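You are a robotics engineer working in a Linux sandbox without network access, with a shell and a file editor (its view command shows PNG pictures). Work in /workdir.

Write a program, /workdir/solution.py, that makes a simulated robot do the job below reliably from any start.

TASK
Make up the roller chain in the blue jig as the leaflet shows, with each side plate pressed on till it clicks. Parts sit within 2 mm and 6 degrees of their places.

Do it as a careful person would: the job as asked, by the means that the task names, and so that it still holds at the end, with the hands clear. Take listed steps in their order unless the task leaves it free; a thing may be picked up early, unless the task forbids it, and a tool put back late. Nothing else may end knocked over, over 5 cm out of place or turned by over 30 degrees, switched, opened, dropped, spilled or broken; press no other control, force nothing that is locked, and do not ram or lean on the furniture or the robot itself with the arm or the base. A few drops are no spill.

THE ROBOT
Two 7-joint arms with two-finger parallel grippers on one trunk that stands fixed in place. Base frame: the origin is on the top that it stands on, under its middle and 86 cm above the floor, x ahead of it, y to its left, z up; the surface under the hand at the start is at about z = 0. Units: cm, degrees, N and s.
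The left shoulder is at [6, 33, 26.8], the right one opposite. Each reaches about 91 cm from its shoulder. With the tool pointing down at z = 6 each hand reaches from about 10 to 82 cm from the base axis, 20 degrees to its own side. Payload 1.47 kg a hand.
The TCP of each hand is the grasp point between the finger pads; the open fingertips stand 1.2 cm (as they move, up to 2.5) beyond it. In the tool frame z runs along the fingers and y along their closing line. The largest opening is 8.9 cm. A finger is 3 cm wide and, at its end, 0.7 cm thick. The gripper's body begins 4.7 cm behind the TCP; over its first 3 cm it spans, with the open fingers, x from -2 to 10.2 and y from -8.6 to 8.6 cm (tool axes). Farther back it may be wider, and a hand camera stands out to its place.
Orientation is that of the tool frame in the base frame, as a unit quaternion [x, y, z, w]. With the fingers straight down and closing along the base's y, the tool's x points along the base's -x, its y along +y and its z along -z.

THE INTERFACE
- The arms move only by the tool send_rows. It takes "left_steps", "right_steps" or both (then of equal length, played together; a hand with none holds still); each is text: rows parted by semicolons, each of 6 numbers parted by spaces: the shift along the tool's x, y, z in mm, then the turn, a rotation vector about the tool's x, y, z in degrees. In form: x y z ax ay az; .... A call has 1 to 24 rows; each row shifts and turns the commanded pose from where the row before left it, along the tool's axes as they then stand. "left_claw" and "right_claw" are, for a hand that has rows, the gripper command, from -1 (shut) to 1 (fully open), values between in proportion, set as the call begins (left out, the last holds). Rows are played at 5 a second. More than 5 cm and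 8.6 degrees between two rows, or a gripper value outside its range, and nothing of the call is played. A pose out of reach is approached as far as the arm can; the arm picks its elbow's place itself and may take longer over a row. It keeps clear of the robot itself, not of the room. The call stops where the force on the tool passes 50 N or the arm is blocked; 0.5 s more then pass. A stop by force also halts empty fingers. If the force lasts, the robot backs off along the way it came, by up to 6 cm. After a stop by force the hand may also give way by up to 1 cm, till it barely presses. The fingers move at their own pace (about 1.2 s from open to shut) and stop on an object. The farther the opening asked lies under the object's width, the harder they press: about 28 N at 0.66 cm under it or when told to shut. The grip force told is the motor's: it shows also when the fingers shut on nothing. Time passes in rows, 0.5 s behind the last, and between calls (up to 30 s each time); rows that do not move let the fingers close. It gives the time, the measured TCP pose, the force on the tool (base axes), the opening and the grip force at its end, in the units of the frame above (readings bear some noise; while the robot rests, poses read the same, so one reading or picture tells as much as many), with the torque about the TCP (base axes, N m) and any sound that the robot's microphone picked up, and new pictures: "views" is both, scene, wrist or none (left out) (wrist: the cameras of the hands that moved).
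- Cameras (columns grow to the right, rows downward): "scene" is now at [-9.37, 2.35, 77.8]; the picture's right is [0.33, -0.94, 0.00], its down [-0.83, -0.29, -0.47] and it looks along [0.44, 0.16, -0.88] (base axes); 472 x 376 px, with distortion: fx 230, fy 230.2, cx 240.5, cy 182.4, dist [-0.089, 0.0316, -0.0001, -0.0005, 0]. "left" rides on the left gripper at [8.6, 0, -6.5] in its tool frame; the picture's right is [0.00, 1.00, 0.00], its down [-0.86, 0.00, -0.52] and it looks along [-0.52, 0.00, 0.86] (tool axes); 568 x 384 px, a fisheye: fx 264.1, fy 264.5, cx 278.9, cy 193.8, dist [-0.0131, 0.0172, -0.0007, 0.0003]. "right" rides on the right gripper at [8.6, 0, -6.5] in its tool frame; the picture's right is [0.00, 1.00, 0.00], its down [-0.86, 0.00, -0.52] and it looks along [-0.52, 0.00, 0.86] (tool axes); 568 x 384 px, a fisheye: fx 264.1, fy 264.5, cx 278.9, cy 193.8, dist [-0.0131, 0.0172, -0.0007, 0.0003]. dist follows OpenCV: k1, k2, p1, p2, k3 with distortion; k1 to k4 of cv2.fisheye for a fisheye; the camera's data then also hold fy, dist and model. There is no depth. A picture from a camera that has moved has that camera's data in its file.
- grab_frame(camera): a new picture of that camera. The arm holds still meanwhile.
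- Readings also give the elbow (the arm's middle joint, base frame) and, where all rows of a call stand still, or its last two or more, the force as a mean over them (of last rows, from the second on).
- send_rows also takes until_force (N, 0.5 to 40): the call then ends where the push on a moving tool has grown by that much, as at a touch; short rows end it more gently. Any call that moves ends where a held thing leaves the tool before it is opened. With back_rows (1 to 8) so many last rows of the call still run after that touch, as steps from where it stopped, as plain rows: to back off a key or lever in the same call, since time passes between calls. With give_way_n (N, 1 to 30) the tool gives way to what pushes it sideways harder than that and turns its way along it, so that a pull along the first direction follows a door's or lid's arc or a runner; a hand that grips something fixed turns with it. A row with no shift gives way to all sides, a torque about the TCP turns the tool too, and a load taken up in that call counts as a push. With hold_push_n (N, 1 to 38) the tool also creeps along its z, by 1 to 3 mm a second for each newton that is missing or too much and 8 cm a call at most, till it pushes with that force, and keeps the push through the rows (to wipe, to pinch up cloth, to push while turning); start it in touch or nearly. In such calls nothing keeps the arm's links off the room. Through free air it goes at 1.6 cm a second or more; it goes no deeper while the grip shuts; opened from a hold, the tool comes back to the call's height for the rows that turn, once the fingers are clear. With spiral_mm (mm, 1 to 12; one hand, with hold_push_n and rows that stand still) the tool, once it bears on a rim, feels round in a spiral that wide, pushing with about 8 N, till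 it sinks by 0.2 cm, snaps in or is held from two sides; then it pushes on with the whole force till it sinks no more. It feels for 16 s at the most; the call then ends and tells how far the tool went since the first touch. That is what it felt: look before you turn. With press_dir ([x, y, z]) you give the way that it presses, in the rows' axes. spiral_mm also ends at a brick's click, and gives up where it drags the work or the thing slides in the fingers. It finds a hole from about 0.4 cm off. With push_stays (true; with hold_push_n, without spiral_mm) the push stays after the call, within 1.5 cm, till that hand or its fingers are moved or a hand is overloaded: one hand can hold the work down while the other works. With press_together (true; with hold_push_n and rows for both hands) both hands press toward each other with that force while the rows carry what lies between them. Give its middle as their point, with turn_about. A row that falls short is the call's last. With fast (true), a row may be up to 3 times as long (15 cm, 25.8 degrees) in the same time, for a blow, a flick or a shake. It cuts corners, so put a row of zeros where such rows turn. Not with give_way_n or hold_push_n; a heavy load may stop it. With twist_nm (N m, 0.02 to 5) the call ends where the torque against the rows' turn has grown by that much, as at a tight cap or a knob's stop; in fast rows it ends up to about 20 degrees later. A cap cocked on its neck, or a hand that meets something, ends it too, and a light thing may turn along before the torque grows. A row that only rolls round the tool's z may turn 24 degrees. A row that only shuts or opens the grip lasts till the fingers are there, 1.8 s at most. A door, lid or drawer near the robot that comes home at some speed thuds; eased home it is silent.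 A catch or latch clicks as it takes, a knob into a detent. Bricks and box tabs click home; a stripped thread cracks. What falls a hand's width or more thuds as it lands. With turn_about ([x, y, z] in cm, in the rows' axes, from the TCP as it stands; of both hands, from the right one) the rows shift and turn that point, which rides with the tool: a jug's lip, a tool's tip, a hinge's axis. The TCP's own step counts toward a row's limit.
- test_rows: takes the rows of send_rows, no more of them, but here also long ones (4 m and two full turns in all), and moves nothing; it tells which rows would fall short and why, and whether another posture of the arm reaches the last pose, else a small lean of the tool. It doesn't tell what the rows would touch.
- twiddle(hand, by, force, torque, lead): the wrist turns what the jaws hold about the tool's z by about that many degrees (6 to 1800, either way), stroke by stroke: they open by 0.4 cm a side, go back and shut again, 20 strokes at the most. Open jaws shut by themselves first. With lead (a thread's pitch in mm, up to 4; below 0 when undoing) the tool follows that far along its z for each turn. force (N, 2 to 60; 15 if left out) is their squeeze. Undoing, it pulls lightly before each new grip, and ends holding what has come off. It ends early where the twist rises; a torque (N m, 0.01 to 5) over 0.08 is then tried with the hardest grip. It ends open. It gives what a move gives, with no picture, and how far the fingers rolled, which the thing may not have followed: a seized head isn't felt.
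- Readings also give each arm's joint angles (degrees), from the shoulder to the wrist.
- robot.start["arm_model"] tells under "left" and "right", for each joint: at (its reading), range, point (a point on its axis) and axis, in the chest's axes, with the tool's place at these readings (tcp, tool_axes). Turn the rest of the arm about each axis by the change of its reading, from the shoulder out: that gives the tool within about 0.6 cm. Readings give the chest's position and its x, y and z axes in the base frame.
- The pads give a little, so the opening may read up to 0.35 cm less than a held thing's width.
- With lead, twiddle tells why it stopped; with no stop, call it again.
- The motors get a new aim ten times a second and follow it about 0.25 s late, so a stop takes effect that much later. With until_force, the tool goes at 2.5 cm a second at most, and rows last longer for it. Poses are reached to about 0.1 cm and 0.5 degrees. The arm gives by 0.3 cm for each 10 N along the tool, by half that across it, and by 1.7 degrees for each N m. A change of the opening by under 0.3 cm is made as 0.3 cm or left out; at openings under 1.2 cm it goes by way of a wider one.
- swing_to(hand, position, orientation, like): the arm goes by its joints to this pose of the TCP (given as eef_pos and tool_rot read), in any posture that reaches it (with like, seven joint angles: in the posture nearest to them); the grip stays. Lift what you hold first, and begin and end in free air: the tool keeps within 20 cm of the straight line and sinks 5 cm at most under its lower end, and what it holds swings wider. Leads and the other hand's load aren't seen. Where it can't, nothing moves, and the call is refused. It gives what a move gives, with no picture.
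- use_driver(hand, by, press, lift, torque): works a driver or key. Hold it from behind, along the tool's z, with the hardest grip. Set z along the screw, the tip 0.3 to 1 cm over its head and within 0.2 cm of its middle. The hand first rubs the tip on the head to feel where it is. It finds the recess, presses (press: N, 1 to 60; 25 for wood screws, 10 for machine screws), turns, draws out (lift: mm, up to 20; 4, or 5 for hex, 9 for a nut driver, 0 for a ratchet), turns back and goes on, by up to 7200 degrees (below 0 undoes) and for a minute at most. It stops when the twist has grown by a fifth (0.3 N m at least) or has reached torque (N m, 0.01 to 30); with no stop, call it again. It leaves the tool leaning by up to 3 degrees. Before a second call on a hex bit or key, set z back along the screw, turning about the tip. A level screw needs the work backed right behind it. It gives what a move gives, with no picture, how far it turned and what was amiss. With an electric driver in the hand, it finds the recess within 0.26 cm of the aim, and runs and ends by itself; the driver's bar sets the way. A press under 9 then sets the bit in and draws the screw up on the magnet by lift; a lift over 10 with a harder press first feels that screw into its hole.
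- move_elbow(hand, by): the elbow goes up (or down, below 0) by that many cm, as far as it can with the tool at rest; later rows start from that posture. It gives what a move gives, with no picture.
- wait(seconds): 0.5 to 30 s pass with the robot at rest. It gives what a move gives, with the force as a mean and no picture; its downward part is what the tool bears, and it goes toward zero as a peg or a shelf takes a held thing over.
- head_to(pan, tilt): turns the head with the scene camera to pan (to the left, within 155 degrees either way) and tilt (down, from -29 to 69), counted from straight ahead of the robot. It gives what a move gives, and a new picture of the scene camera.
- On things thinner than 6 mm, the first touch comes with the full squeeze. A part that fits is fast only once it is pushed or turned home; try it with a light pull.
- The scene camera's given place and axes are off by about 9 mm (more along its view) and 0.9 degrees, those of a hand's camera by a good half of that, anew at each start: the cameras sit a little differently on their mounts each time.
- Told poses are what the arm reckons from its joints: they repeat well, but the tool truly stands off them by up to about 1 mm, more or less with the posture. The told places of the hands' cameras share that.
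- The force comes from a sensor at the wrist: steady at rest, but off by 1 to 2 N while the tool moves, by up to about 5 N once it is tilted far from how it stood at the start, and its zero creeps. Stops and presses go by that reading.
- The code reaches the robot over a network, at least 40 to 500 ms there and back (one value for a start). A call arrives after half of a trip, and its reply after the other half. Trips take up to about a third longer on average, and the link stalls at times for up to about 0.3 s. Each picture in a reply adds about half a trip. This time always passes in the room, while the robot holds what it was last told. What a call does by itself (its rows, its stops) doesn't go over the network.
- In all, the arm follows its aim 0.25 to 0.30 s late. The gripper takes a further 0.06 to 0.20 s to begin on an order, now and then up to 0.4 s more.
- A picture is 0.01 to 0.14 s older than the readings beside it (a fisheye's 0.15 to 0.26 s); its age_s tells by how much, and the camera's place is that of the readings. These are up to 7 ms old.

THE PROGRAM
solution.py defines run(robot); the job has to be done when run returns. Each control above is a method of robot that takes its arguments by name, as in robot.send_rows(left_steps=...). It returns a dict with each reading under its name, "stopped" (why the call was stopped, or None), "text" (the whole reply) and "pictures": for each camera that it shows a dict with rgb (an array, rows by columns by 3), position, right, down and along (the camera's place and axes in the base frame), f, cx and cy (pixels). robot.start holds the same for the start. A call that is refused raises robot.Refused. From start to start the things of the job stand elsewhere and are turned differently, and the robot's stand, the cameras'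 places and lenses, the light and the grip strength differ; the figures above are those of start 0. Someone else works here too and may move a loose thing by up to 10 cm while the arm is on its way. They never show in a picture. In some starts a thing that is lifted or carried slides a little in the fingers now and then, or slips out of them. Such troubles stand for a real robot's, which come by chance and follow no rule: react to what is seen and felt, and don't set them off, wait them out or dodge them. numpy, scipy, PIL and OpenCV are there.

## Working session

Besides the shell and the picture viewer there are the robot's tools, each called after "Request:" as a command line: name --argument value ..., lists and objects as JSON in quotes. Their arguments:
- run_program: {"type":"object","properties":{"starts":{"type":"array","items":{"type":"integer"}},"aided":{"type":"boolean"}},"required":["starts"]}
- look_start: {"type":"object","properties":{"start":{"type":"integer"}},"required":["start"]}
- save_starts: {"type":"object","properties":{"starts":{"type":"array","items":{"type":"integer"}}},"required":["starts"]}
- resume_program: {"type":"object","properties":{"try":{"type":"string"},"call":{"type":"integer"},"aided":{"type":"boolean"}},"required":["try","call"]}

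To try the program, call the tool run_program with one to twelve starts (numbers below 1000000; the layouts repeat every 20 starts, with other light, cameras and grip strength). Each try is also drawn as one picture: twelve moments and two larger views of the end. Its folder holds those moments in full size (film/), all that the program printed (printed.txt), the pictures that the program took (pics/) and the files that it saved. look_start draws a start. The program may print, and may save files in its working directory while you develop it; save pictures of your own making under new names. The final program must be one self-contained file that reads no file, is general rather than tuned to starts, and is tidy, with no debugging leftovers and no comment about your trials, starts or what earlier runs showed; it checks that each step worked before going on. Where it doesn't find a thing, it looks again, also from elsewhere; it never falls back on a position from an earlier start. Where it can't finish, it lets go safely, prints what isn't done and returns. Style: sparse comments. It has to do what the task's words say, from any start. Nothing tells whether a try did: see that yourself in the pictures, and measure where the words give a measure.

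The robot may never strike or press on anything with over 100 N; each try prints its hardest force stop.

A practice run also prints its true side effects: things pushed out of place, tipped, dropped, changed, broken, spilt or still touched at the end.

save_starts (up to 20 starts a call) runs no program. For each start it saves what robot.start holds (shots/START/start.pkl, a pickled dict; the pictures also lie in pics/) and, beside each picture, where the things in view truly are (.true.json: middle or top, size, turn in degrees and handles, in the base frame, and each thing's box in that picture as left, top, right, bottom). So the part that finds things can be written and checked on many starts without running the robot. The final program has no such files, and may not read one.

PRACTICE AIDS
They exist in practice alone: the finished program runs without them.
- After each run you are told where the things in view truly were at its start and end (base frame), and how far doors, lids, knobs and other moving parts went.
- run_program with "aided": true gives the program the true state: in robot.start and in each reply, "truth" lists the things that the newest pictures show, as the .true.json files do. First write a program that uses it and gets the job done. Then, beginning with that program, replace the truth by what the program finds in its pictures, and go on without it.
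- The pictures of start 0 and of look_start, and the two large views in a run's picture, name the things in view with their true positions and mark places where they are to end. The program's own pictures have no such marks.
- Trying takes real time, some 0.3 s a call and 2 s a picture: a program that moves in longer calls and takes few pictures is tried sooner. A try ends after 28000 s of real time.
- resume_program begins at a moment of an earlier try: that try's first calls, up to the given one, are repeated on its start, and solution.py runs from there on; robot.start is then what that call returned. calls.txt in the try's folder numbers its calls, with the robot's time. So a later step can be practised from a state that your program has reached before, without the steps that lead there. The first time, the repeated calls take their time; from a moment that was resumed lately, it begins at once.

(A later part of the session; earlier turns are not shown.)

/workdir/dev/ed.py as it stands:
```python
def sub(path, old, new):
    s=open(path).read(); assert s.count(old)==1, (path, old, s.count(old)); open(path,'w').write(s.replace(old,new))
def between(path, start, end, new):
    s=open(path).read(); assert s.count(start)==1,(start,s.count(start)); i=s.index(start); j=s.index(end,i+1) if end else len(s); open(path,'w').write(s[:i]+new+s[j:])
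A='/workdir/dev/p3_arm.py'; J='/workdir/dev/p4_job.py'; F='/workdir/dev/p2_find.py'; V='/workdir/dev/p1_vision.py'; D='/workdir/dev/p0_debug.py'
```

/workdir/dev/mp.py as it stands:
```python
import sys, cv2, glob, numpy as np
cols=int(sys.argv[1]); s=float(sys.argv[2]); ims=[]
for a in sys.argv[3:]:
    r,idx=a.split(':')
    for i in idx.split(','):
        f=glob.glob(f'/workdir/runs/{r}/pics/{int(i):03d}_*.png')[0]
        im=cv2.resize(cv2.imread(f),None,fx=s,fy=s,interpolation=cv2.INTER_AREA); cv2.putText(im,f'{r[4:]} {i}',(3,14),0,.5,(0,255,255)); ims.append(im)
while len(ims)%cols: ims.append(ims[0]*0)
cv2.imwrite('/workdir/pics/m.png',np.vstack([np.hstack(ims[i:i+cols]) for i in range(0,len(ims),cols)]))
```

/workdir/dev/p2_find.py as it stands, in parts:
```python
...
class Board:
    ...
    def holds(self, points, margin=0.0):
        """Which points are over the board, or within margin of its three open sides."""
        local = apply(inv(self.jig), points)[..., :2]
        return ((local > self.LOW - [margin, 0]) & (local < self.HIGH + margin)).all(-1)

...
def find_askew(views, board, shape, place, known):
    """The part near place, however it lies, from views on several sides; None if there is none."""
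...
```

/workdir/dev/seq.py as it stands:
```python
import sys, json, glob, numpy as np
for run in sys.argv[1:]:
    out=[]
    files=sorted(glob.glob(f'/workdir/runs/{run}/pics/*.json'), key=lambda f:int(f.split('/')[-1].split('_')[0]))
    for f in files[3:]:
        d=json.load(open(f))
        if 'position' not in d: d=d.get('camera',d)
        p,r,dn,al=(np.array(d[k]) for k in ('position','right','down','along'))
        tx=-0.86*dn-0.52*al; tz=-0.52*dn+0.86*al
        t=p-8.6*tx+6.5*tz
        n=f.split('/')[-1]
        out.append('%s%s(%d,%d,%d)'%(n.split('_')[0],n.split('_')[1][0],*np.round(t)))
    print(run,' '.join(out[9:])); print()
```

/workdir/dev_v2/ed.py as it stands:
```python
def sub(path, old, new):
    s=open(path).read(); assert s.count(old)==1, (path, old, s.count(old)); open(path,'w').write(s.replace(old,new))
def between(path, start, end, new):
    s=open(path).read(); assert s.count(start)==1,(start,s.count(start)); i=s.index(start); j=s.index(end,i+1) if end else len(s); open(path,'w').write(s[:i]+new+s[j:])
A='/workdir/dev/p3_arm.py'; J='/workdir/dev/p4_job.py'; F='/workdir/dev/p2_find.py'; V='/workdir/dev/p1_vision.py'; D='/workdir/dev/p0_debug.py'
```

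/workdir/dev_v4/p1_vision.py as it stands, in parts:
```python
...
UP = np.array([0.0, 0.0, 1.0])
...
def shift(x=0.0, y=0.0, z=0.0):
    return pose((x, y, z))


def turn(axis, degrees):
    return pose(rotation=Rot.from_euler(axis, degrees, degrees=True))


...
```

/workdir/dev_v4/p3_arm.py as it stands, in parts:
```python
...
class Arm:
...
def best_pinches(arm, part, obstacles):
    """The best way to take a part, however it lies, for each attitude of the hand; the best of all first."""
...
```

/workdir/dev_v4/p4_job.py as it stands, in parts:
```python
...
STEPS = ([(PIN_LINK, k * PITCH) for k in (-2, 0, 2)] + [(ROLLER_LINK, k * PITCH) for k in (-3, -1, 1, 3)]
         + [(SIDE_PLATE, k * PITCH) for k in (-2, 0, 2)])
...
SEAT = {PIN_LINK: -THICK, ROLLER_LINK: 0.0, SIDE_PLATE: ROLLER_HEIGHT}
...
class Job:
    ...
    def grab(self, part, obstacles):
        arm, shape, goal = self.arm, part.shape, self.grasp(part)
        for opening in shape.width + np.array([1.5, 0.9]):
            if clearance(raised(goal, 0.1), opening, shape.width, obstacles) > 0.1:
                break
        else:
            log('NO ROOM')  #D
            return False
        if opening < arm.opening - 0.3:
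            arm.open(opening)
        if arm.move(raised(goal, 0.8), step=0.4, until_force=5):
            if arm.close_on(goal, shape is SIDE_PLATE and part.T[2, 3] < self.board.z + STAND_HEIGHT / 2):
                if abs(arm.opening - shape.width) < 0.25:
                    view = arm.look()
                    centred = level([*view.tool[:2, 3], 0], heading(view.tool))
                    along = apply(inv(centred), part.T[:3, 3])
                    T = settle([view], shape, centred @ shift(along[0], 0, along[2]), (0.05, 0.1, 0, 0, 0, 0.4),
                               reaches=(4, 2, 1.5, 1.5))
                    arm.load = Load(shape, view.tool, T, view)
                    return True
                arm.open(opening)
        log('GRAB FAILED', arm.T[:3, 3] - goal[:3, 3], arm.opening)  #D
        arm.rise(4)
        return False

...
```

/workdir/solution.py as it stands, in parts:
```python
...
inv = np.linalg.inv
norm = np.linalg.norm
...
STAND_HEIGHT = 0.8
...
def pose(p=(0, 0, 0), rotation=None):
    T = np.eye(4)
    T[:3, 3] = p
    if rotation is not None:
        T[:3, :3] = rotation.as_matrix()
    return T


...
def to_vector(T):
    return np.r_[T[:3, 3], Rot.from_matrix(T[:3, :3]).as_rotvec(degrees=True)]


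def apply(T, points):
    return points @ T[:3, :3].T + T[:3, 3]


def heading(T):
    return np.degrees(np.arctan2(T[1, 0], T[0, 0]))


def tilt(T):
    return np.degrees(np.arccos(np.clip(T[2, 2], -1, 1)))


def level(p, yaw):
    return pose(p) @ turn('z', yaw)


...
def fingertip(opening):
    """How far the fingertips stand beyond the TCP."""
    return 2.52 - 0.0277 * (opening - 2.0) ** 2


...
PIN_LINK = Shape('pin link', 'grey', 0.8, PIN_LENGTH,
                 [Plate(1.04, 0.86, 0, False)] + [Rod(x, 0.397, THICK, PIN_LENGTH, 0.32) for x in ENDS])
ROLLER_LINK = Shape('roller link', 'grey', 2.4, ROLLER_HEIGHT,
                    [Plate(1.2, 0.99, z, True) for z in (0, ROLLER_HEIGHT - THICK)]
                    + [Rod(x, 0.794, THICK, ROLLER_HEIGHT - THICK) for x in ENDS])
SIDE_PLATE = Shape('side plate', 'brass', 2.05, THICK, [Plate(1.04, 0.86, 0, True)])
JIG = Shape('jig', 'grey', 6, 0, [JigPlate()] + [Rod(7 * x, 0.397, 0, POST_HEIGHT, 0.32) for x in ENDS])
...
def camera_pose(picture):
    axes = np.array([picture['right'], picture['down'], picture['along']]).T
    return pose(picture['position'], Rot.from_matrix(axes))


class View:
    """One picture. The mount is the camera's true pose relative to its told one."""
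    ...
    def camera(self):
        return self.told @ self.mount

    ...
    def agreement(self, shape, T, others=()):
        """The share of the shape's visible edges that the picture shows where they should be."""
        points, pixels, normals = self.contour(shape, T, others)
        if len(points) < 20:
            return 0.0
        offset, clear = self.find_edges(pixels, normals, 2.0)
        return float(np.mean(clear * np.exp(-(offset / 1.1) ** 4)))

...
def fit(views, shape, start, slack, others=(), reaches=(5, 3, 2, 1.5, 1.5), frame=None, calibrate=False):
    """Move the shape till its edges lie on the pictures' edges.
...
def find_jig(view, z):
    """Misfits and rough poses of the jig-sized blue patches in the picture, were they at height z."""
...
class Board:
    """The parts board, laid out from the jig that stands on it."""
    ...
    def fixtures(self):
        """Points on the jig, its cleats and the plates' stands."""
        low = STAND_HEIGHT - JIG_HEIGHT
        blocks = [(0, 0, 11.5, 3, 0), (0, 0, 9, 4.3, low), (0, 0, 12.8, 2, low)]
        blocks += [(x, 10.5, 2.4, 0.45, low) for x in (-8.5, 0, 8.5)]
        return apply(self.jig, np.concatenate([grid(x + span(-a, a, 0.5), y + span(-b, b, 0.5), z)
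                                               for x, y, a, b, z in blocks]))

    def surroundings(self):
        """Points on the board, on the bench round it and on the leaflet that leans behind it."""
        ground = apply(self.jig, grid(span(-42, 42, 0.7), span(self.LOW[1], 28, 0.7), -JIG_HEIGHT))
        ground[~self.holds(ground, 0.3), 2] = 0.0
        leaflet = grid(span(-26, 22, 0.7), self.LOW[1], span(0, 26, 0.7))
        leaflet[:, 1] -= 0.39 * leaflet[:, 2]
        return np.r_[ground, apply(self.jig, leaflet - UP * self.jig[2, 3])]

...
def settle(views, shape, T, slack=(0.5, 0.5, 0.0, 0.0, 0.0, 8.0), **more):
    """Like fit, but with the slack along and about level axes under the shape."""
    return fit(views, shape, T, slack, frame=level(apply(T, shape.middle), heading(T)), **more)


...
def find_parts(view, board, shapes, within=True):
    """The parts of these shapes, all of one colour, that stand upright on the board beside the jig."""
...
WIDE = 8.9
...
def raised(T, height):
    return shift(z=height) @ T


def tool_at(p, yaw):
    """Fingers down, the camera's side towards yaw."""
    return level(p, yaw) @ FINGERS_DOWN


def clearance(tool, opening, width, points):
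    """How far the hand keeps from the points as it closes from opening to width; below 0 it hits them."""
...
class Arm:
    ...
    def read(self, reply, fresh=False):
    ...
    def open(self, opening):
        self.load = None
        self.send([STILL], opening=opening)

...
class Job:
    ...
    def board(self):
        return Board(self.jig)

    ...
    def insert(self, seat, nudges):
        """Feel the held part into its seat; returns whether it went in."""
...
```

```bash
cd /workdir; md5sum solution.py; for d in runs/032_*; do echo "$d printed=$(wc -c < $d/printed.txt) frames=$(grep -c grab_frame $d/calls.txt) tests=$(grep -c test_rows $d/calls.txt) swings=$(grep -c swing_to $d/calls.txt)"; done; python3 dev/seq.py 032_start500004 032_start123460
```

```text
a009b5729b4e609b8d4aa6c9b7b2691d  solution.py
runs/032_start123460 printed=0 frames=113 tests=52 swings=1
runs/032_start188811 printed=0 frames=79 tests=0 swings=0
runs/032_start264413 printed=0 frames=84 tests=0 swings=1
runs/032_start355569 printed=0 frames=75 tests=0 swings=0
runs/032_start477790 printed=0 frames=93 tests=3 swings=0
runs/032_start500004 printed=0 frames=268 tests=341 swings=2
runs/032_start612345 printed=0 frames=84 tests=0 swings=0
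runs/032_start654331 printed=0 frames=79 tests=0 swings=0
runs/032_start733326 printed=0 frames=94 tests=26 swings=0
runs/032_start841127 printed=0 frames=81 tests=0 swings=0
runs/032_start902348 printed=0 frames=94 tests=0 swings=1
runs/032_start999995 printed=0 frames=84 tests=0 swings=1
032_start500004 042l(34,42,18) 047l(34,21,18) 051l(34,0,18) 057l(40,46,11) 060l(41,41,10) 067l(41,41,6) 072l(36,21,13) 075l(36,16,12) 088l(36,18,13) 092l(34,47,11) 095l(34,42,10) 101l(34,42,6) 106l(36,26,13) 110l(36,21,12) 121l(36,23,13) 125l(27,36,11) 128l(27,41,10) 134l(27,41,6) 139l(36,21,13) 142l(36,26,12) 153l(36,25,13) 158l(31,6,11) 162l(31,1,9) 174l(31,1,14) 178l(31,1,14) 181l(31,1,14) 212l(34,0,18) 215l(34,21,18) 218l(34,42,18) 222l(36,17,13) 225l(36,23,13) 228l(36,28,13) 231l(44,6,11) 235l(43,1,9) 240l(43,1,6) 244l(36,19,13) 248l(36,13,11) 256l(30,12,11) 260l(30,7,9) 265l(30,7,6) 269l(36,18,13) 272l(36,13,11) 283l(36,15,13) 286l(37,4,11) 290l(37,-1,9) 295l(37,-1,6) 300l(34,0,18) 304l(34,21,18) 307l(34,42,18) 310l(36,23,13) 313l(36,28,13) 317l(36,15,13) 320l(43,9,11) 323l(39,6,9) 335l(39,6,14) 339l(39,6,14) 342l(39,6,14) 371l(34,0,18) 374l(34,21,18) 377l(34,42,18) 380l(36,23,13) 384l(36,28,13) 387l(36,15,13) 390l(40,10,11) 393l(40,5,9) 398l(40,5,6) 402l(36,23,13) 406l(36,19,11) 416l(36,20,13) 419l(26,4,11) 422l(25,-1,9) 428l(25,-1,6) 433l(34,0,18) 436l(34,21,18) 439l(34,42,18) 442l(36,28,13) 445l(36,15,13) 449l(36,20,13) 452l(25,3,11) 455l(25,-1,9) 460l(25,-1,6) 464l(36,29,13) 467l(36,24,11) 478l(36,25,13) 481l(32,0,11) 484l(32,-5,9) 489l(32,-5,6) 494l(36,34,12) 497l(36,29,11) 507l(36,30,13) 510l(26,18,11) 513l(26,13,10) 519l(26,13,6) 524l(34,0,18) 527l(34,21,18) 530l(34,42,18) 533l(36,15,13) 536l(36,20,13) 539l(36,25,13) 542l(36,30,13) 546l(27,20,11) 549l(29,16,9) 561l(29,16,14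) 564l(29,16,14) 567l(29,15,14) 594l(34,0,18) 597l(34,21,18) 600l(34,42,18) 605l(36,15,13) 608l(36,20,13) 611l(36,25,13) 614l(36,30,13) 617l(28,20,11) 620l(29,15,9) 632l(30,15,14) 635l(29,15,14) 638l(30,15,14) 671l(34,0,18) 674l(34,21,18) 678l(34,42,18) 681l(36,15,13) 684l(36,20,13) 687l(36,25,13) 690l(36,30,13) 693l(29,12,11) 696l(30,7,9) 702l(30,7,6) 706l(36,21,12) 709l(36,16,11) 720l(36,17,13) 823l(34,42,18) 826l(34,21,18) 829l(34,0,18) 833l(36,17,13) 836l(36,23,13) 839l(36,28,13) 851l(36,16,14) 854l(36,16,14) 857l(36,16,14) 870l(36,26,14) 873l(36,26,14) 876l(36,26,14) 888l(42,-13,14) 892l(42,-13,14) 895l(42,-13,14) 917l(34,0,18) 920l(34,21,18) 923l(34,42,18) 927l(36,17,13) 930l(36,23,13) 934l(36,28,13) 946l(36,16,14) 949l(36,16,14) 953l(36,16,14) 966l(36,26,14) 969l(36,26,14) 972l(36,26,14) 984l(43,-13,13) 987l(43,-13,14) 990l(43,-13,14) 1010l(34,0,18) 1013l(34,21,18) 1016l(34,42,18) 1020l(36,18,13) 1023l(36,22,13) 1026l(36,28,13) 1038l(36,16,14) 1041l(36,16,14) 1044l(36,16,14) 1058l(36,26,14) 1061l(36,26,14) 1064l(36,26,14) 1076l(43,-13,14) 1079l(42,-13,14) 1082l(43,-13,14) 1101l(34,0,18) 1104l(34,21,18) 1107l(34,42,18) 1112l(36,18,13) 1115l(36,22,13) 1118l(36,28,13) 1130l(36,16,14) 1133l(36,16,14) 1136l(36,16,14) 1148l(36,26,14) 1151l(36,26,14) 1154l(36,26,14) 1166l(43,-13,14) 1169l(42,-13,14) 1172l(43,-13,14) 1192l(34,0,18) 1195l(34,21,18) 1198l(34,42,18) 1202l(36,18,13) 1205l(36,23,13) 1208l(36,28,13) 1220l(36,16,14) 1223l(36,16,14) 1226l(37,16,14) 1239l(36,26,14) 1242l(36,26,14) 1246l(36,26,14) 1258l(43,-13,14) 1261l(42,-13,14) 1264l(43,-13,14) 1291l(34,0,18) 1294l(34,21,18) 1297l(34,42,18) 1301l(36,15,13) 1305l(36,20,13) 1308l(36,25,13) 1311l(36,30,13) 1314l(26,26,11) 1317l(26,21,10) 1322l(26,21,6) 1326l(36,21,12) 1334l(30,12,11) 1337l(30,7,9) 1343l(30,7,6) 1347l(36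,21,13) 1350l(36,16,11) 1360l(36,17,13) 1382l(26,35,11) 1385l(26,30,10) 1390l(26,30,6) 1394l(36,26,12) 1397l(36,21,11) 1407l(36,22,13) 1426l(40,0,11) 1429l(40,-5,9) 1441l(41,-5,14) 1445l(40,-5,14) 1448l(41,-5,14) 1480l(34,0,18) 1483l(34,21,18) 1486l(34,42,18) 1489l(36,30,13) 1492l(38,0,11) 1495l(38,-5,9) 1507l(38,-5,14) 1510l(38,-5,14) 1514l(38,-5,14) 1539l(34,0,18) 1542l(34,21,18) 1545l(34,42,18) 1548l(36,30,12) 1551l(38,-1,11) 1554l(38,-6,9) 1560l(38,-6,6) 1564l(36,31,13) 1572l(30,40,11) 1575l(30,35,9) 1581l(30,35,6) 1586l(36,31,13) 1589l(36,26,11) 1599l(36,28,13) 1617l(36,17,13) 1620l(36,23,13) 1623l(36,28,13)

032_start123460 040l(29,0,18) 043l(29,21,18) 047l(29,42,18) 051l(35,46,11) 054l(36,41,10) 060l(36,41,6) 065l(31,21,13) 069l(31,16,12) 081l(31,17,12) 084l(29,47,11) 088l(29,42,10) 094l(29,42,6) 099l(31,26,13) 102l(31,21,12) 115l(31,23,13) 119l(22,36,11) 122l(22,41,10) 137l(24,42,13) 140l(24,42,13) 144l(24,42,13) 176l(29,42,18) 181l(29,21,18) 184l(29,0,17) 189l(31,17,12) 192l(31,22,13) 195l(25,40,11) 198l(25,45,10) 211l(25,45,14) 215l(25,45,13) 219l(25,45,14) 251l(29,42,18) 255l(29,21,18) 258l(29,0,18) 262l(31,17,12) 265l(31,23,13) 269l(27,34,11) 272l(27,39,10) 277l(28,39,6) 281l(31,21,13) 285l(31,26,12) 297l(31,24,12) 301l(26,6,11) 304l(26,1,9) 310l(26,1,6) 315l(29,0,18) 318l(29,21,18) 321l(29,42,18) 326l(31,17,12) 329l(31,23,13) 332l(31,28,13) 335l(39,6,11) 338l(38,1,9) 343l(38,1,6) 348l(31,18,12) 351l(31,13,11) 361l(31,15,13) 364l(26,5,11) 368l(26,0,9) 373l(26,0,6) 377l(31,23,12) 380l(31,18,11) 397l(31,20,13) 400l(32,4,11) 403l(32,-1,9) 408l(32,-1,6) 413l(31,29,12) 416l(31,23,11) 426l(31,25,12) 429l(21,4,11) 432l(20,-1,9) 438l(20,-1,6) 442l(31,33,12) 445l(31,29,11) 455l(31,30,13) 459l(21,18,11) 462l(21,12,10) 467l(21,12,6) 471l(31,21,12) 474l(31,16,11) 484l(31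,17,12) 510r(31,19,22) 514r(31,17,11) 518r(31,25,11) 521r(31,22,12) 524r(31,22,12) 528r(31,21,13) 531r(31,22,13) 534r(31,22,13) 537r(31,22,12) 540r(20,16,11) 543r(21,21,10) 549r(21,21,6) 553r(31,16,12) 556r(31,21,11) 566r(31,19,13) 594r(20,24,11) 597r(21,29,10) 602r(21,29,6) 606r(31,21,12) 609r(31,26,11) 620r(31,25,13) 644r(31,14,13) 647r(31,19,13) 650r(31,25,13)
```

View /workdir/runs/032_start500004/film.png

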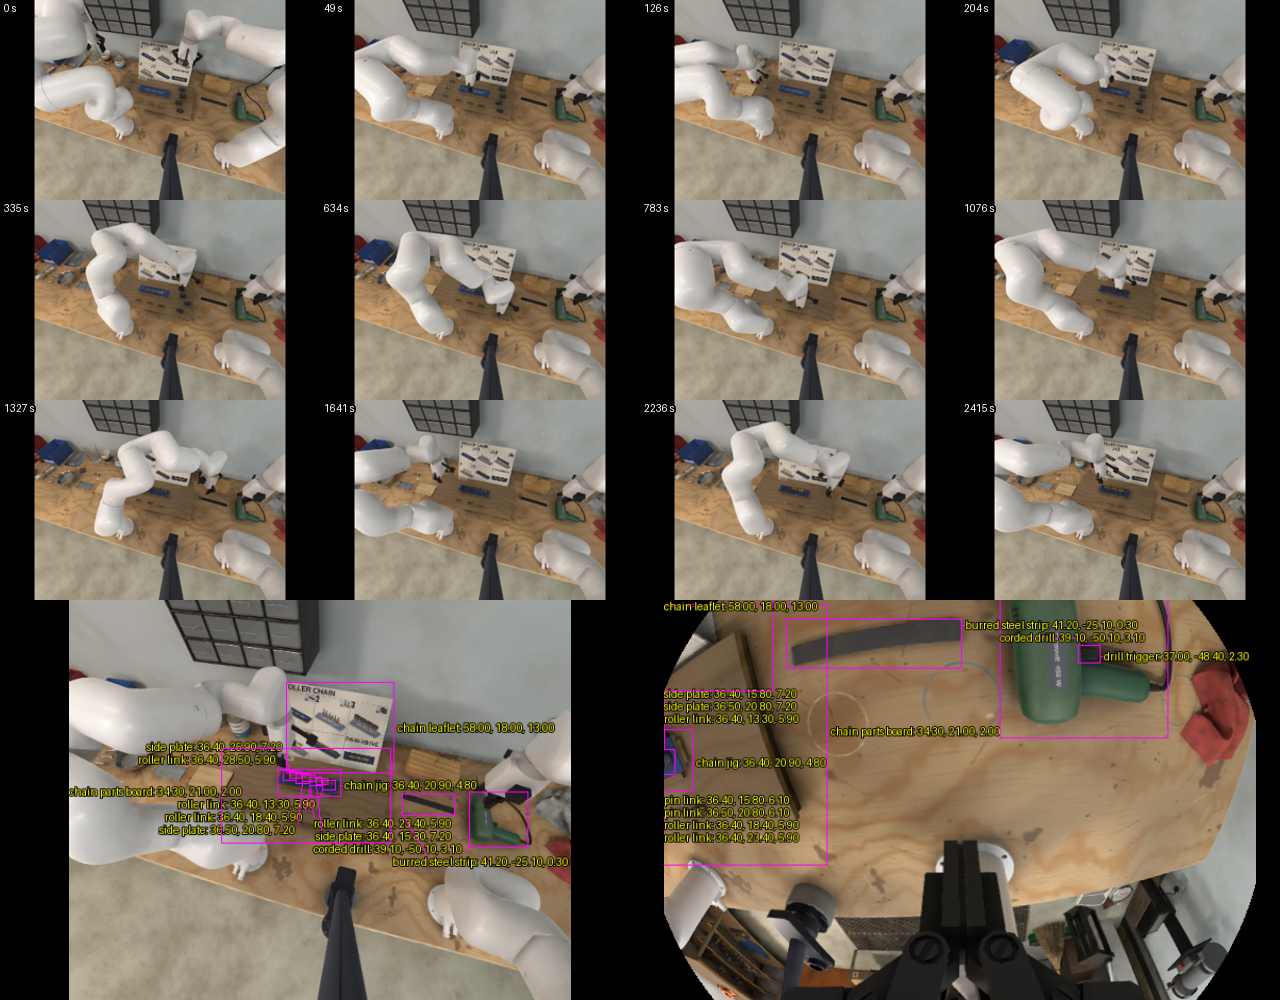

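```bash
cd /workdir && python3 dev/mp.py 4 0.7 032_start500004:158,162,323,549,620,702,720,829,888,984,1261,1429 && sed -n 712,826p runs/032_start500004/calls.txt | awk '{printf "%s:%s:%s ", $1,$2,substr($4,1,4)}'
```

```text
712:1152.8:send 713:1154.8:send 714:1156.3:send 715:1157.5:send 716:1158.6:send 717:1159.8:send 718:1161.0:send 719:1163.4:send 720:1164.6:send 721:1165.8:send 722:1167.0:send 723:1168.2:send 724:1169.4:send 725:1170.6:send 726:1171.8:send 727:1173.2:send 728:1174.3:send 729:1175.6:send 730:1176.8:send 731:1178.0:send 732:1179.2:send 733:1180.4:send 734:1181.6:send 735:1182.8:send 736:1184.0:send 737:1185.2:send 738:1186.9:send 739:1188.5:send 740:1192.0:send 741:1193.5:wait 742:1195.8:send 743:1197.6:send 744:1199.6:send 745:1201.0:wait 746:1202.7:send 747:1206.5:send 748:1207.7:swin 749:1209.4:send 750:1213.0:send 751:1216.6:send 752:1220.7:send 753:1223.1:send 754:1224.8:send 755:1228.8:send 756:1231.4:send 757:1233.0:swin 758:1234.5:send 759:1238.3:send 760:1240.2:move 761:1243.6:send 762:1245.0:wait 763:1245.5:grab 764:1248.7:send 765:1250.2:wait 766:1250.6:grab 767:1253.5:send 768:1254.9:wait 769:1255.3:grab 770:1259.3:send 771:1260.8:wait 772:1261.2:grab 773:1262.9:send 774:1264.4:wait 775:1264.9:grab 776:1266.6:send 777:1268.1:wait 778:1268.5:grab 779:1269.3:test 780:1269.7:test 781:1270.2:test 782:1270.6:test 783:1271.0:test 784:1271.5:test 785:1271.9:test 786:1272.4:test 787:1272.8:test 788:1276.4:send 789:1277.8:wait 790:1278.2:grab 791:1282.9:send 792:1284.4:wait 793:1284.8:grab 794:1289.3:send 795:1290.8:wait 796:1291.2:grab 797:1292.0:test 798:1292.4:test 799:1292.8:test 800:1293.3:test 801:1293.8:test 802:1294.2:test 803:1294.6:test 804:1295.1:test 805:1295.5:test 806:1297.0:move 807:1298.7:send 808:1300.2:wait 809:1300.7:grab 810:1305.1:send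 811:1306.5:wait 812:1307.0:grab 813:1311.4:send 814:1312.8:wait 815:1313.2:grab 816:1314.1:test 817:1314.5:test 818:1314.9:test 819:1315.3:test 820:1315.8:test 821:1316.2:test 822:1316.7:test 823:1317.2:test 824:1317.6:test 825:1321.0:send 826:1322.4:wait 
```

View /workdir/pics/m.png

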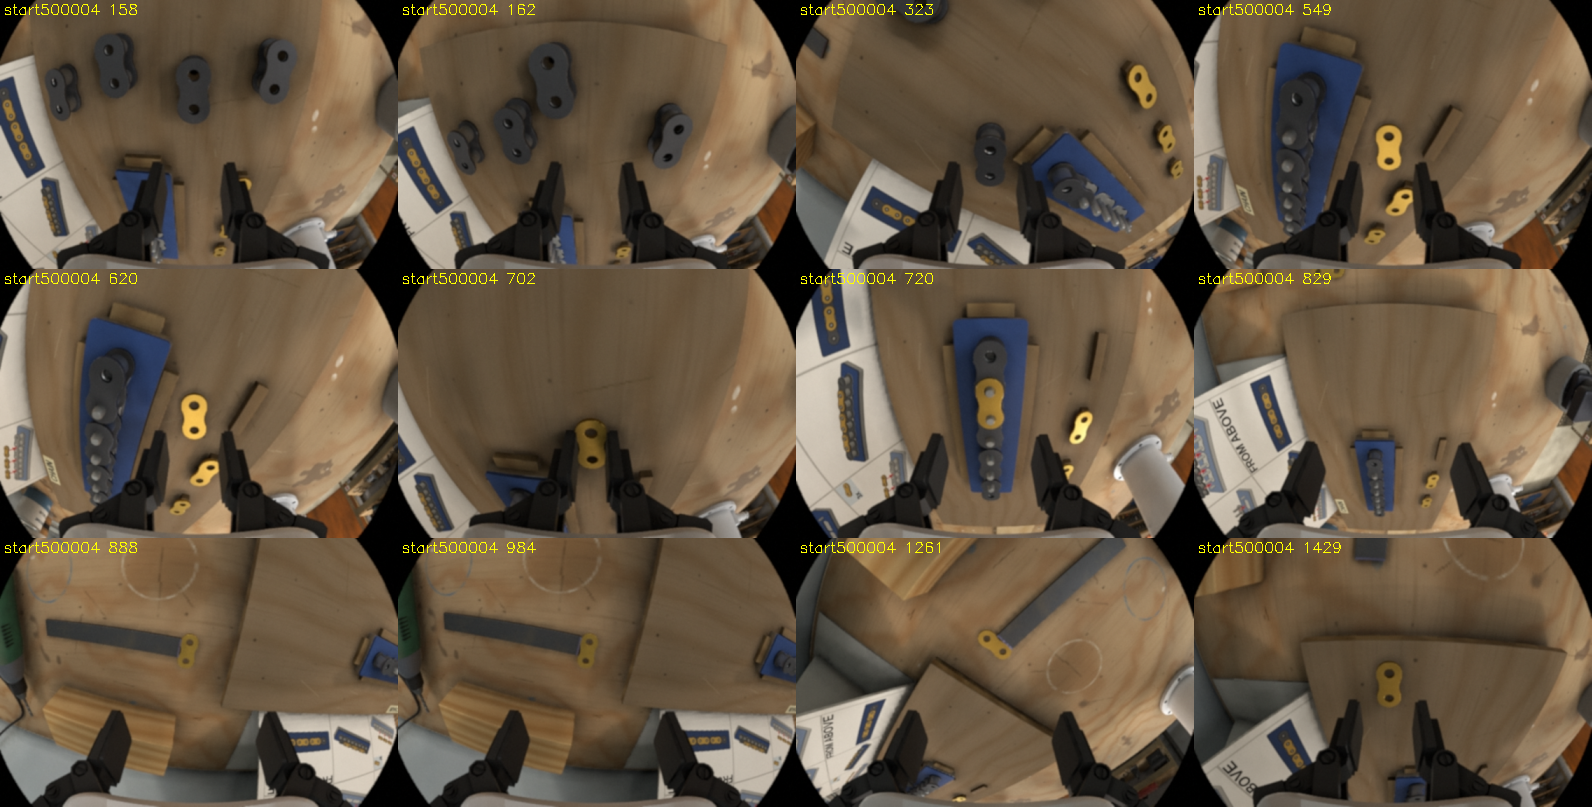

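```bash
cd /workdir && cat dev/lv.py | head -12; sed -n '/^class View/,/def project/p' solution.py; sed -n '/^def fit/,/^# ---/p' solution.py; sed -n '/^def settle/,/^def /p' solution.py
```

```text
import sys,json,glob,os; sys.path.insert(0,'/workdir/dev')
from t2 import *
exec(open('/workdir/dev/p2_find.py').read())
def views(run):
    meta=[json.loads(l) for l in open(run+'/views.jsonl')]
    files=[f for f in sorted(glob.glob(run+'/pics/*.png'),key=lambda f:int(os.path.basename(f).split('_')[0])) if not os.path.basename(f).startswith('000') and 'scene' not in f]
    class L:
        def __len__(s): return len(meta)
        def __getitem__(s,i):
            m,f=meta[i],files[len(files)-len(meta):][i]; p=json.load(open(f[:-4]+'.json')); p['rgb']=cv2.imread(f)[...,::-1].copy()
            v=View(p,np.array(m['mount']),np.array(m['tool']),m['opening']); v.by=m['by']; return v
    return L()
class View:
    """One picture. The mount is the camera's true pose relative to its told one."""

    def __init__(self, picture, mount=None, tool=None, opening=None):
        self.picture, self.tool, self.opening = picture, tool, opening
        self.told = camera_pose(picture)
        self.mount = np.eye(4) if mount is None else mount
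        self.rgb = picture['rgb'].astype(np.float32)
        self.K = np.array([[picture['f'], 0, picture['cx']], [0, picture['fy'], picture['cy']], [0, 0, 1.0]])
        self.dist = np.array(picture['dist'], float)
        soft = cv2.GaussianBlur(self.rgb, (0, 0), 0.6)
        red, green, blue = np.moveaxis(soft, 2, 0)
        self.channels = [(red + green + blue) / 3, (blue - red) * 0.7, (green - (red + blue) / 2) * 0.7]
        self.blueness = np.log((blue + 8) / (red + 8))
        grain = abs(self.channels[0] - cv2.blur(self.channels[0], (3, 3)))
        self.noise = 1.0 + 4 * float(np.median(grain[60:-60, 100:-100]))

    @property
    def camera(self):
        return self.told @ self.mount

    def project(self, points, camera=None):
def fit(views, shape, start, slack, others=(), reaches=(5, 3, 2, 1.5, 1.5), frame=None, calibrate=False):
    """Move the shape till its edges lie on the pictures' edges.

    Slack says how far start may be off, along and about the axes of frame (the shape's own if left
    out). With calibrate the views' common camera mount is fitted too.
    """
    slack = np.r_[slack, [1.0] * 3 + [1.5] * 3 if calibrate else []]
    free = np.flatnonzero(slack)
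    x, mount = np.zeros(12), views[0].mount
    frame = start @ pose(shape.middle) if frame is None else frame

    def placed(x):
        return frame @ from_vector(x[:6]) @ inv(frame) @ start

    def misses(x):
        T, fitted = placed(x), mount @ from_vector(x[6:])
        return np.concatenate([((v.project(apply(T, points), v.told @ fitted) - goal) * normals).sum(1)
                               for v, points, goal, normals, _ in marks])

    for reach in reaches:
        marks = []
        for view in views:
            points, pixels, normals = view.contour(shape, placed(x), others)
            if len(points):
                offset, clear = view.find_edges(pixels, normals, reach)
                marks.append((view, points, pixels + normals * offset[:, None], normals, clear))
        if not marks:
            break
        clear = np.concatenate([m[4] for m in marks])
        miss = misses(x)
        slopes = np.stack([(misses(x + 0.01 * np.eye(12)[k]) - miss) / 0.01 for k in free], 1)
        step, stiffness = np.zeros(len(free)), slack[free] ** -2.0
        for _ in range(5):
            weighted = slopes.T * clear / (1 + ((miss + slopes @ step) / (0.3 * reach)) ** 2)
            step = -np.linalg.solve(weighted @ slopes + np.diag(stiffness), weighted @ miss + stiffness * x[free])
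        x[free] += step
        if calibrate:
            for view in views:
                view.mount = mount @ from_vector(x[6:])
    return placed(x)


# ---------------------------------------------------------------- finding things
def settle(views, shape, T, slack=(0.5, 0.5, 0.0, 0.0, 0.0, 8.0), **more):
    """Like fit, but with the slack along and about level axes under the shape."""
    return fit(views, shape, T, slack, frame=level(apply(T, shape.middle), heading(T)), **more)


def resting_poses(shape):
```

```bash
cd /workdir && cat > dev/t14.py <<'EOF'
import sys, json, glob, os, pickle
exec(open('/workdir/solution.py').read())
np.set_printoptions(precision=2, suppress=True, linewidth=200)
st=pickle.load(open(glob.glob('/workdir/shots/*/start.pkl')[0],'rb'))
CAM=inv(pose(st['left_eef_pos'],Rot.from_quat(st['left_tool_rot'])))@camera_pose(st['pictures']['left'])
def load(run,n,mount,opening):
    f=glob.glob(f'/workdir/runs/{run}/pics/{n:03d}_*.png')[0]; p=json.load(open(f[:-4]+'.json')); p['rgb']=cv2.imread(f)[...,::-1].copy()
    return View(p,mount,camera_pose(p)@inv(CAM),opening)
def calib(run,jig):
    ns=sorted(int(os.path.basename(f).split('_')[0]) for f in glob.glob(f'/workdir/runs/{run}/pics/*.png'))[3:12]
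    views=[load(run,ns[0],np.eye(4),WIDE)]
    fits=[fit(views,JIG,T,[2,2,2,1,1,3],reaches=(r,r,5,3,2,1.5)) for r in (6,12) for T in [T for _,T in find_jig(views[0],jig[2,3])]+[jig]]
    jig=max(fits,key=lambda T:views[0].agreement(JIG,T)); jig=level(jig[:3,3],heading(jig))
    for n in ns[1:]:
        views.append(load(run,n,views[0].mount,WIDE)); jig=fit(views,JIG,jig,[1,1,1,0,0,2],reaches=(12,8,5,3,2),calibrate=True)
    jig=fit(views,JIG,jig,[1,1,1,0,0,2],reaches=(2,1.5,1.5),calibrate=True)
    return jig,views[0].mount
if __name__=='__main__':
  run='032_start500004'
  jig,mount=calib(run,level((36.3,21,5.5),-90)); board=Board(jig); print(to_vector(jig),to_vector(mount))
  for shape,a,b in [(SIDE_PLATE,*p) for p in [(510,513),(546,549),(617,620),(693,696),(1334,1337),(1426,1429),(1492,1495),(1551,1554),(1572,1575)]]+[(ROLLER_LINK,320,323)]:
    top,near=(load(run,n,mount,shape.width+1.5) for n in (a,b))
    part=min(find_parts(top,board,[shape]),key=lambda p:norm((p.middle-near.tool[:3,3])[:2]))
    views,ray,fits=[top,near],part.middle-top.camera[:3,3],[]
    for rise in (0,STAND_HEIGHT):
        T=pose(ray*(board.z+rise-part.T[2,3])/ray[2])@part.T
        fits.append(settle(views,shape,T,(0.3,0.3,0.15,0,0,3),reaches=(3,2,1.5,1.5)))
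    T=max(fits,key=lambda T:sum(v.agreement(shape,T) for v in views))
    U=settle(views,shape,T,(0.3,0.3,0.15,5,5,3),reaches=(2,1.5,1.5))
    print(a,to_vector(inv(jig)@T),np.array([v.agreement(shape,T) for v in views]),'lean',round(tilt(U),1),to_vector(inv(T)@U),np.array([v.agreement(shape,U) for v in views]))
EOF
python3 dev/t14.py
```

```text
[ 36.3   21.     4.8    0.     0.   -89.96] [ 0.12 -0.1  -0.72  0.02 -0.35 -0.29]
510 [   8.45  -10.51   -0.77   -0.     -0.   -179.61] [0.93 0.83] lean 1.6 [-0.01  0.    0.03  1.26  0.96 -0.06] [0.93 0.85]
546 [   5.4    -7.12   -1.62   -0.     -0.   -158.13] [0.95 0.83] lean 1.1 [ 0.01  0.   -0.01  1.05 -0.03 -0.05] [0.96 0.82]
617 [   5.9    -6.8    -1.56   -0.     -0.   -157.35] [0.92 0.79] lean 2.3 [-0.    0.01  0.01  2.21  0.48 -0.16] [0.93 0.78]
693 [ 14.02  -6.09  -1.57   0.     0.   179.63] [0.94 0.88] lean 0.9 [-0.01 -0.    0.01 -0.6   0.61  0.18] [0.94 0.88]
1334 [ 14.19  -5.84  -1.57   0.     0.   179.94] [0.94 0.87] lean 1.3 [-0.01  0.    0.01  1.13  0.66 -0.06] [0.95 0.86]
1426 [  25.96    4.13   -1.58   -0.     -0.   -179.72] [0.92 0.88] lean 0.9 [-0.    0.   -0.    0.76  0.4  -0.03] [0.92 0.87]
1492 [  26.05    2.11   -1.64   -0.     -0.   -179.25] [0.95 0.88] lean 1.1 [ 0.01  0.   -0.02  1.07 -0.15 -0.07] [0.95 0.87]
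1551 [  26.69    2.17   -1.57   -0.     -0.   -178.71] [0.94 0.89] lean 1.8 [-0.    0.01  0.    1.74  0.41 -0.1 ] [0.94 0.88]
1572 [-13.87  -5.81  -1.63   0.     0.   179.04] [0.95 0.89] lean 1.3 [ 0.    0.   -0.01  1.3   0.22 -0.07] [0.95 0.86]
320 [ 14.7    2.51  -1.53   0.     0.   126.74] [0.83 0.87] lean 0.6 [-0.02  0.    0.    0.04  0.6   0.04] [0.85 0.87]
```

```bash
cd /workdir && sed -n '/^class Board/,/def coloured/p' solution.py; cat > dev/t15.py <<'EOF'
import sys; sys.path.insert(0,'/workdir/dev')
from t14 import *
run='032_start500004'
jig,mount=calib(run,level((36.3,21,5.5),-90)); board=Board(jig)
for ns in [(524,527,530),(1291,1294,1297),(1480,1483,1486),(1539,1542,1545)]:
    for n in ns:
        v=load(run,n,mount,WIDE)
        print(n,[(p.shape.name[0],*np.round(apply(inv(jig),p.T[:3,3]),1).tolist(),round(heading(p.T)),round(p.score,2)) for sh in ([PIN_LINK,ROLLER_LINK],[SIDE_PLATE]) for p in find_parts(v,board,sh)])
for v in [(5.4,-7.12,-1.62,-158),(5.9,-6.8,-1.56,-157),(25.96,4.13,-1.58,180),(26.05,2.11,-1.64,180),(26.69,2.17,-1.57,180)]:
    T=jig@level(v[:3],v[3]); tips=max(T[2,3]-0.2,min(T[2,3],board.z)+0.06)
    for flip in (0,180):
        g=tool_at([*T[:2,3],tips+fingertip(SIDE_PLATE.width)],heading(T)+flip)
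        print(v,flip,[[round(clearance(raised(g,0.1),SIDE_PLATE.width+o,SIDE_PLATE.width,P),2) for o in (1.5,0.9)] for P in (board.fixtures(),board.surroundings(),apply(jig,JIG.points))])
EOF
python3 dev/t15.py
```

```text
class Board:
    """The parts board, laid out from the jig that stands on it."""

    LOW, HIGH = np.array([-30.0, -11.5]), np.array([30.0, 15.5])

    def __init__(self, jig):
        self.jig = jig
        self.z = jig[2, 3] - JIG_HEIGHT

    def holds(self, points, margin=0.0):
        """Which points are over the board, or within margin of its three open sides."""
        local = apply(inv(self.jig), points)[..., :2]
        return ((local > self.LOW - [margin, 0]) & (local < self.HIGH + margin)).all(-1)

    def over_jig(self, points):
        return (abs(apply(inv(self.jig), points)[..., :2]) < [11.5, 3.0]).all(-1)

    def fixtures(self):
        """Points on the jig, its cleats and the plates' stands."""
        low = STAND_HEIGHT - JIG_HEIGHT
        blocks = [(0, 0, 11.5, 3, 0), (0, 0, 9, 4.3, low), (0, 0, 12.8, 2, low)]
        blocks += [(x, 10.5, 2.4, 0.45, low) for x in (-8.5, 0, 8.5)]
        return apply(self.jig, np.concatenate([grid(x + span(-a, a, 0.5), y + span(-b, b, 0.5), z)
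                                               for x, y, a, b, z in blocks]))

    def surroundings(self):
        """Points on the board, on the bench round it and on the leaflet that leans behind it."""
        ground = apply(self.jig, grid(span(-42, 42, 0.7), span(self.LOW[1], 28, 0.7), -JIG_HEIGHT))
        ground[~self.holds(ground, 0.3), 2] = 0.0
        leaflet = grid(span(-26, 22, 0.7), self.LOW[1], span(0, 26, 0.7))
        leaflet[:, 1] -= 0.39 * leaflet[:, 2]
        return np.r_[ground, apply(self.jig, leaflet - UP * self.jig[2, 3])]

    def coloured(self, view, colour, margin=-0.3):
524 [('s', 5.4, -7.1, -1.5, 112, 0.81)]
527 [('s', 5.4, -7.1, -1.5, 112, 0.95), ('s', -0.4, -10.9, -1.5, 90, 0.9), ('s', -9.3, -10.9, -1.5, 89, 0.89)]
530 [('s', -8.5, -10.5, -0.7, 91, 0.93)]
1291 [('s', 26.0, 4.1, -1.5, 90, 0.87)]
1294 [('s', -0.2, -10.7, -1.5, 87, 0.92), ('s', -9.2, -10.9, -1.5, 90, 0.9)]
1297 [('s', -8.5, -10.5, -0.7, 91, 0.95)]
1480 [('s', 26.1, 2.1, -1.5, 91, 0.94)]
1483 []
1486 []
1539 [('s', 26.7, 2.2, -1.5, 91, 0.93)]
1542 []
1545 []
(5.4, -7.12, -1.62, -158) 0 [[np.float64(-0.05), np.float64(0.06)], [np.float64(-0.39), np.float64(-0.39)], [np.float64(1.0), np.float64(1.0)]]
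(5.4, -7.12, -1.62, -158) 180 [[np.float64(-0.05), np.float64(0.06)], [np.float64(0.19), np.float64(0.19)], [np.float64(1.0), np.float64(1.0)]]
(5.9, -6.8, -1.56, -157) 0 [[np.float64(-0.36), np.float64(-0.06)], [np.float64(-0.33), np.float64(-0.33)], [np.float64(1.0), np.float64(1.0)]]
(5.9, -6.8, -1.56, -157) 180 [[np.float64(-0.36), np.float64(-0.06)], [np.float64(0.25), np.float64(0.25)], [np.float64(1.0), np.float64(1.0)]]
(25.96, 4.13, -1.58, 180) 0 [[np.float64(1.0), np.float64(1.0)], [np.float64(0.23), np.float64(0.23)], [np.float64(1.0), np.float64(1.0)]]
(25.96, 4.13, -1.58, 180) 180 [[np.float64(1.0), np.float64(1.0)], [np.float64(0.23), np.float64(0.23)], [np.float64(1.0), np.float64(1.0)]]
(26.05, 2.11, -1.64, 180) 0 [[np.float64(1.0), np.float64(1.0)], [np.float64(0.17), np.float64(0.17)], [np.float64(1.0), np.float64(1.0)]]
(26.05, 2.11, -1.64, 180) 180 [[np.float64(1.0), np.float64(1.0)], [np.float64(0.17), np.float64(0.17)], [np.float64(1.0), np.float64(1.0)]]
(26.69, 2.17, -1.57, 180) 0 [[np.float64(1.0), np.float64(1.0)], [np.float64(0.24), np.float64(0.24)], [np.float64(1.0), np.float64(1.0)]]
(26.69, 2.17, -1.57, 180) 180 [[np.float64(1.0), np.float64(1.0)], [np.float64(0.24), np.float64(0.24)], [np.float64(1.0), np.float64(1.0)]]
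```

```bash
cd /workdir && cat > dev/t15.py <<'EOF'
import sys; sys.path.insert(0,'/workdir/dev')
from t14 import *
run='032_start500004'
jig,mount=calib(run,level((36.3,21,5.5),90)); board=Board(jig); print(to_vector(jig))
for v in [(5.4,-7.12,-1.62,-158),(5.9,-6.8,-1.56,-157),(25.96,4.13,-1.58,180),(26.05,2.11,-1.64,180),(26.69,2.17,-1.57,180)]:
    T=jig@turn('z',180)@level(v[:3],v[3]); tips=max(T[2,3]-0.2,min(T[2,3],board.z)+0.06)
    for flip in (0,180):
        g=tool_at([*T[:2,3],tips+fingertip(SIDE_PLATE.width)],heading(T)+flip)
        print(v,round(heading(g)),np.array([[clearance(raised(g,0.1),SIDE_PLATE.width+o,SIDE_PLATE.width,P) for o in (1.5,0.9)] for P in (board.fixtures(),board.surroundings())]).ravel())
placed=[(s,shift(x,0,SEAT[s])) for s,x in STEPS]
J=jig
for k,(a,b),w in [(0,(72,75),.8),(1,(106,110),.8),(2,(139,142),.8),(3,(269,272),2.4),(4,(402,406),2.4),(5,(464,467),2.4),(6,(494,497),2.4),(7,(706,709),2),(7,(1347,1350),2),(8,(1394,1397),2),(9,(1586,1589),2)]:
    J=fit([load(run,n,mount,w) for n in (a,b)],JIG,J,[0.3,0.3,0.3,0.2,0.2,0.5],[(s,J@T) for s,T in placed[:k]],reaches=(7,4,2,1.5,1.5))
    print(k,to_vector(inv(jig)@J),'ground at x=-26: %.2f'%(apply(J,np.array([-26,-3,-1.5]))[2]-board.z))
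EOF
python3 dev/t15.py
```

```text
[36.3  21.    4.8   0.    0.   90.04]
(5.4, -7.12, -1.62, -158) 112 [-0.05  0.06  0.19  0.19]
(5.4, -7.12, -1.62, -158) -68 [-0.05  0.06  0.19  0.19]
(5.9, -6.8, -1.56, -157) 113 [-0.36 -0.06  0.25  0.25]
(5.9, -6.8, -1.56, -157) -67 [-0.36 -0.06  0.25  0.25]
(25.96, 4.13, -1.58, 180) 90 [1.   1.   0.23 0.23]
(25.96, 4.13, -1.58, 180) -90 [1.   1.   0.23 0.23]
(26.05, 2.11, -1.64, 180) 90 [1.   1.   0.17 0.17]
(26.05, 2.11, -1.64, 180) -90 [1.   1.   0.17 0.17]
(26.69, 2.17, -1.57, 180) 90 [1.   1.   0.24 0.24]
(26.69, 2.17, -1.57, 180) -90 [1.   1.   0.24 0.24]
0 [-0.    0.02  0.01 -0.04  0.11  0.06] ground at x=-26: 0.06
1 [-0.01 -0.    0.03 -0.06  0.09  0.02] ground at x=-26: 0.08
2 [ 0.   -0.02  0.01 -0.09 -0.01  0.06] ground at x=-26: 0.01
3 [ 0.01  0.01  0.02 -0.07  0.03 -0.01] ground at x=-26: 0.03
4 [ 0.01 -0.01  0.   -0.05  0.1  -0.04] ground at x=-26: 0.05
5 [-0.05 -0.01  0.02 -0.05  0.1   0.02] ground at x=-26: 0.07
6 [ 0.01 -0.03  0.03 -0.08  0.05  0.  ] ground at x=-26: 0.06
7 [ 0.01 -0.01  0.   -0.07  0.16 -0.03] ground at x=-26: 0.08
7 [-0.06 -0.05  0.01 -0.06  0.22  0.21] ground at x=-26: 0.12
8 [-0.09 -0.07  0.04 -0.06  0.19  0.21] ground at x=-26: 0.13
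9 [-0.09 -0.08  0.06 -0.05  0.16  0.07] ground at x=-26: 0.13
```

```bash
cd /workdir && python3 - <<'EOF'
import sys; sys.path.insert(0,'dev')
from ed import *
sub(F,"        ground[~self.holds(ground, 0.3), 2] = 0.0\n","        ground[:, 2] = np.where(self.holds(ground, 0.3), self.z, 0.0)\n")
sub(J,'''        for opening in shape.width + np.array([1.5, 0.9]):
            if clearance(raised(goal, 0.1), opening, shape.width, obstacles) > 0.1:
''','''        off_board = raised(goal, 0.1 + max(0.0, self.board.z - part.T[2, 3]))
        for opening in shape.width + np.array([1.5, 0.9]):
            if clearance(off_board, opening, shape.width, obstacles) > 0.1:
''')
EOF
sed -n 826,1225p runs/032_start500004/calls.txt | awk '{k=substr($4,1,1); if(k=="t"&&p!="t") printf " [%s]",$1; if(k!="t"&&p=="t") printf "[%s]",$1; if(k!="t")printf "%s",k; p=k}'; echo
cat > dev/t16.py <<'EOF'
import sys; sys.path.insert(0,'/workdir/dev')
from t14 import *
import types
run='032_start500004'
jig,mount=calib(run,level((36.3,21,5.5),90)); board=Board(jig)
known=[(JIG,jig)]+[(s,jig@shift(x,0,SEAT[s])) for s,x in STEPS[:7]]
arm=Arm(types.SimpleNamespace(start=st),'left')
for k,ns in enumerate([(888,892,895),(984,987,990),(1076,1079,1082),(1166,1169,1172),(1258,1261,1264)]):
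    views=[load(run,n,mount,WIDE) for n in ns]
    part=find_askew(views,board,SIDE_PLATE,np.array([42.5,-13,1.]),known)
    print(ns,part and (to_vector(part.T),round(part.score,2)))
    if part:
        ways=best_pinches(arm,part,np.r_[board.fixtures(),board.surroundings()])
        print('   ',' '.join('%d/%d/w%.1f/z%.2f'%(heading(t),180-tilt(t),w,apply(t,UP*fingertip(w))[2]) for t,o,w in ways))
EOF
python3 dev/t16.py
```

```text
wgswgswg [834][845]mswssswsswgswgswgmswgswgswg [872][881]swgswgmswg [891][900]mswgswgswg [910][919]swgswgswg [928][939]mswssswgswgswgmswgswgswg [963][972]swgswgswg [981][990]mswgswgswg [1000][1009]swgswgswg [1018][1029]mswssswgswgswgmswgswgswg [1053][1062]swgswgswg [1071][1080]swgswgswg [1089][1098]swgswgswg [1107][1118]mswssswgswgswgmswgswgswg [1142][1151]swgswgswg [1160][1169]mswgswgswg [1179][1188]swgswgswg [1197][1208]mswsssws [1216][1217]ssssswgsw
(888, 892, 895) (array([ 42.11, -14.01,  -0.04,  -2.5 ,   0.97,  -3.88]), np.float64(0.88))
    -93/0/w4.4/z0.10 86/0/w4.4/z0.10 176/0/w2.1/z0.10 -3/0/w2.1/z0.10 -93/11/w4.4/z0.35 86/12/w4.4/z0.35 -3/12/w2.1/z0.25 176/12/w2.1/z0.25 -93/11/w4.6/z0.29 86/12/w4.6/z0.29 -3/12/w1.8/z0.29 176/12/w1.8/z0.29 -3/23/w1.8/z0.55 -93/23/w4.4/z0.61
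(984, 987, 990) (array([ 42.74, -14.07,  -0.05,  -1.48,   0.95,  -2.22]), np.float64(0.85))
    177/0/w2.1/z0.11 -2/0/w2.1/z0.11 87/0/w4.6/z0.11 -92/0/w4.6/z0.11 177/12/w2.1/z0.24 -2/12/w2.1/z0.24 -92/12/w4.4/z0.33 87/12/w4.4/z0.33 -92/12/w4.6/z0.30 87/12/w4.6/z0.30 -92/23/w4.4/z0.61 177/12/w1.8/z0.29 -2/12/w1.8/z0.29 -2/23/w1.8/z0.54
(1076, 1079, 1082) (array([ 42.72, -14.06,  -0.04,   0.41,   0.74,  -2.16]), np.float64(0.87))
    177/0/w2.1/z0.14 -2/0/w2.1/z0.14 177/12/w2.1/z0.26 -2/12/w2.1/z0.26 87/0/w4.6/z-0.01 -92/0/w4.6/z-0.01 -92/12/w4.4/z0.31 87/12/w4.4/z0.31 87/12/w4.4/z0.32 -92/12/w4.4/z0.32 -92/23/w4.4/z0.52 -2/12/w2.1/z0.32 177/12/w2.1/z0.32 -2/23/w1.8/z0.55
(1166, 1169, 1172) (array([ 42.74, -14.07,  -0.03,  -3.55,   0.8 ,  -2.04]), np.float64(0.85))
    -92/0/w4.6/z0.09 87/0/w4.6/z0.09 -2/0/w2.1/z0.09 177/0/w2.1/z0.09 -2/12/w2.1/z0.26 177/12/w2.1/z0.26 -92/12/w4.6/z0.29 87/12/w4.6/z0.29 -92/12/w4.4/z0.39 87/12/w4.4/z0.39 -92/23/w4.4/z0.60 -2/12/w1.8/z0.29 177/12/w1.8/z0.29 -2/23/w1.8/z0.55
(1258, 1261, 1264) (array([ 42.73, -14.06,  -0.06,  -0.89,   1.45,  -2.17]), np.float64(0.85))
    -2/0/w2.1/z0.09 177/0/w2.1/z0.09 -92/0/w4.6/z0.09 87/0/w4.6/z0.09 -92/12/w4.4/z0.30 87/12/w4.4/z0.30 177/12/w2.1/z0.22 -2/12/w2.1/z0.22 87/12/w4.4/z0.27 -92/12/w4.4/z0.27 -2/12/w1.8/z0.30 177/12/w1.8/z0.30 -92/23/w4.4/z0.60 -2/23/w1.8/z0.55
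```

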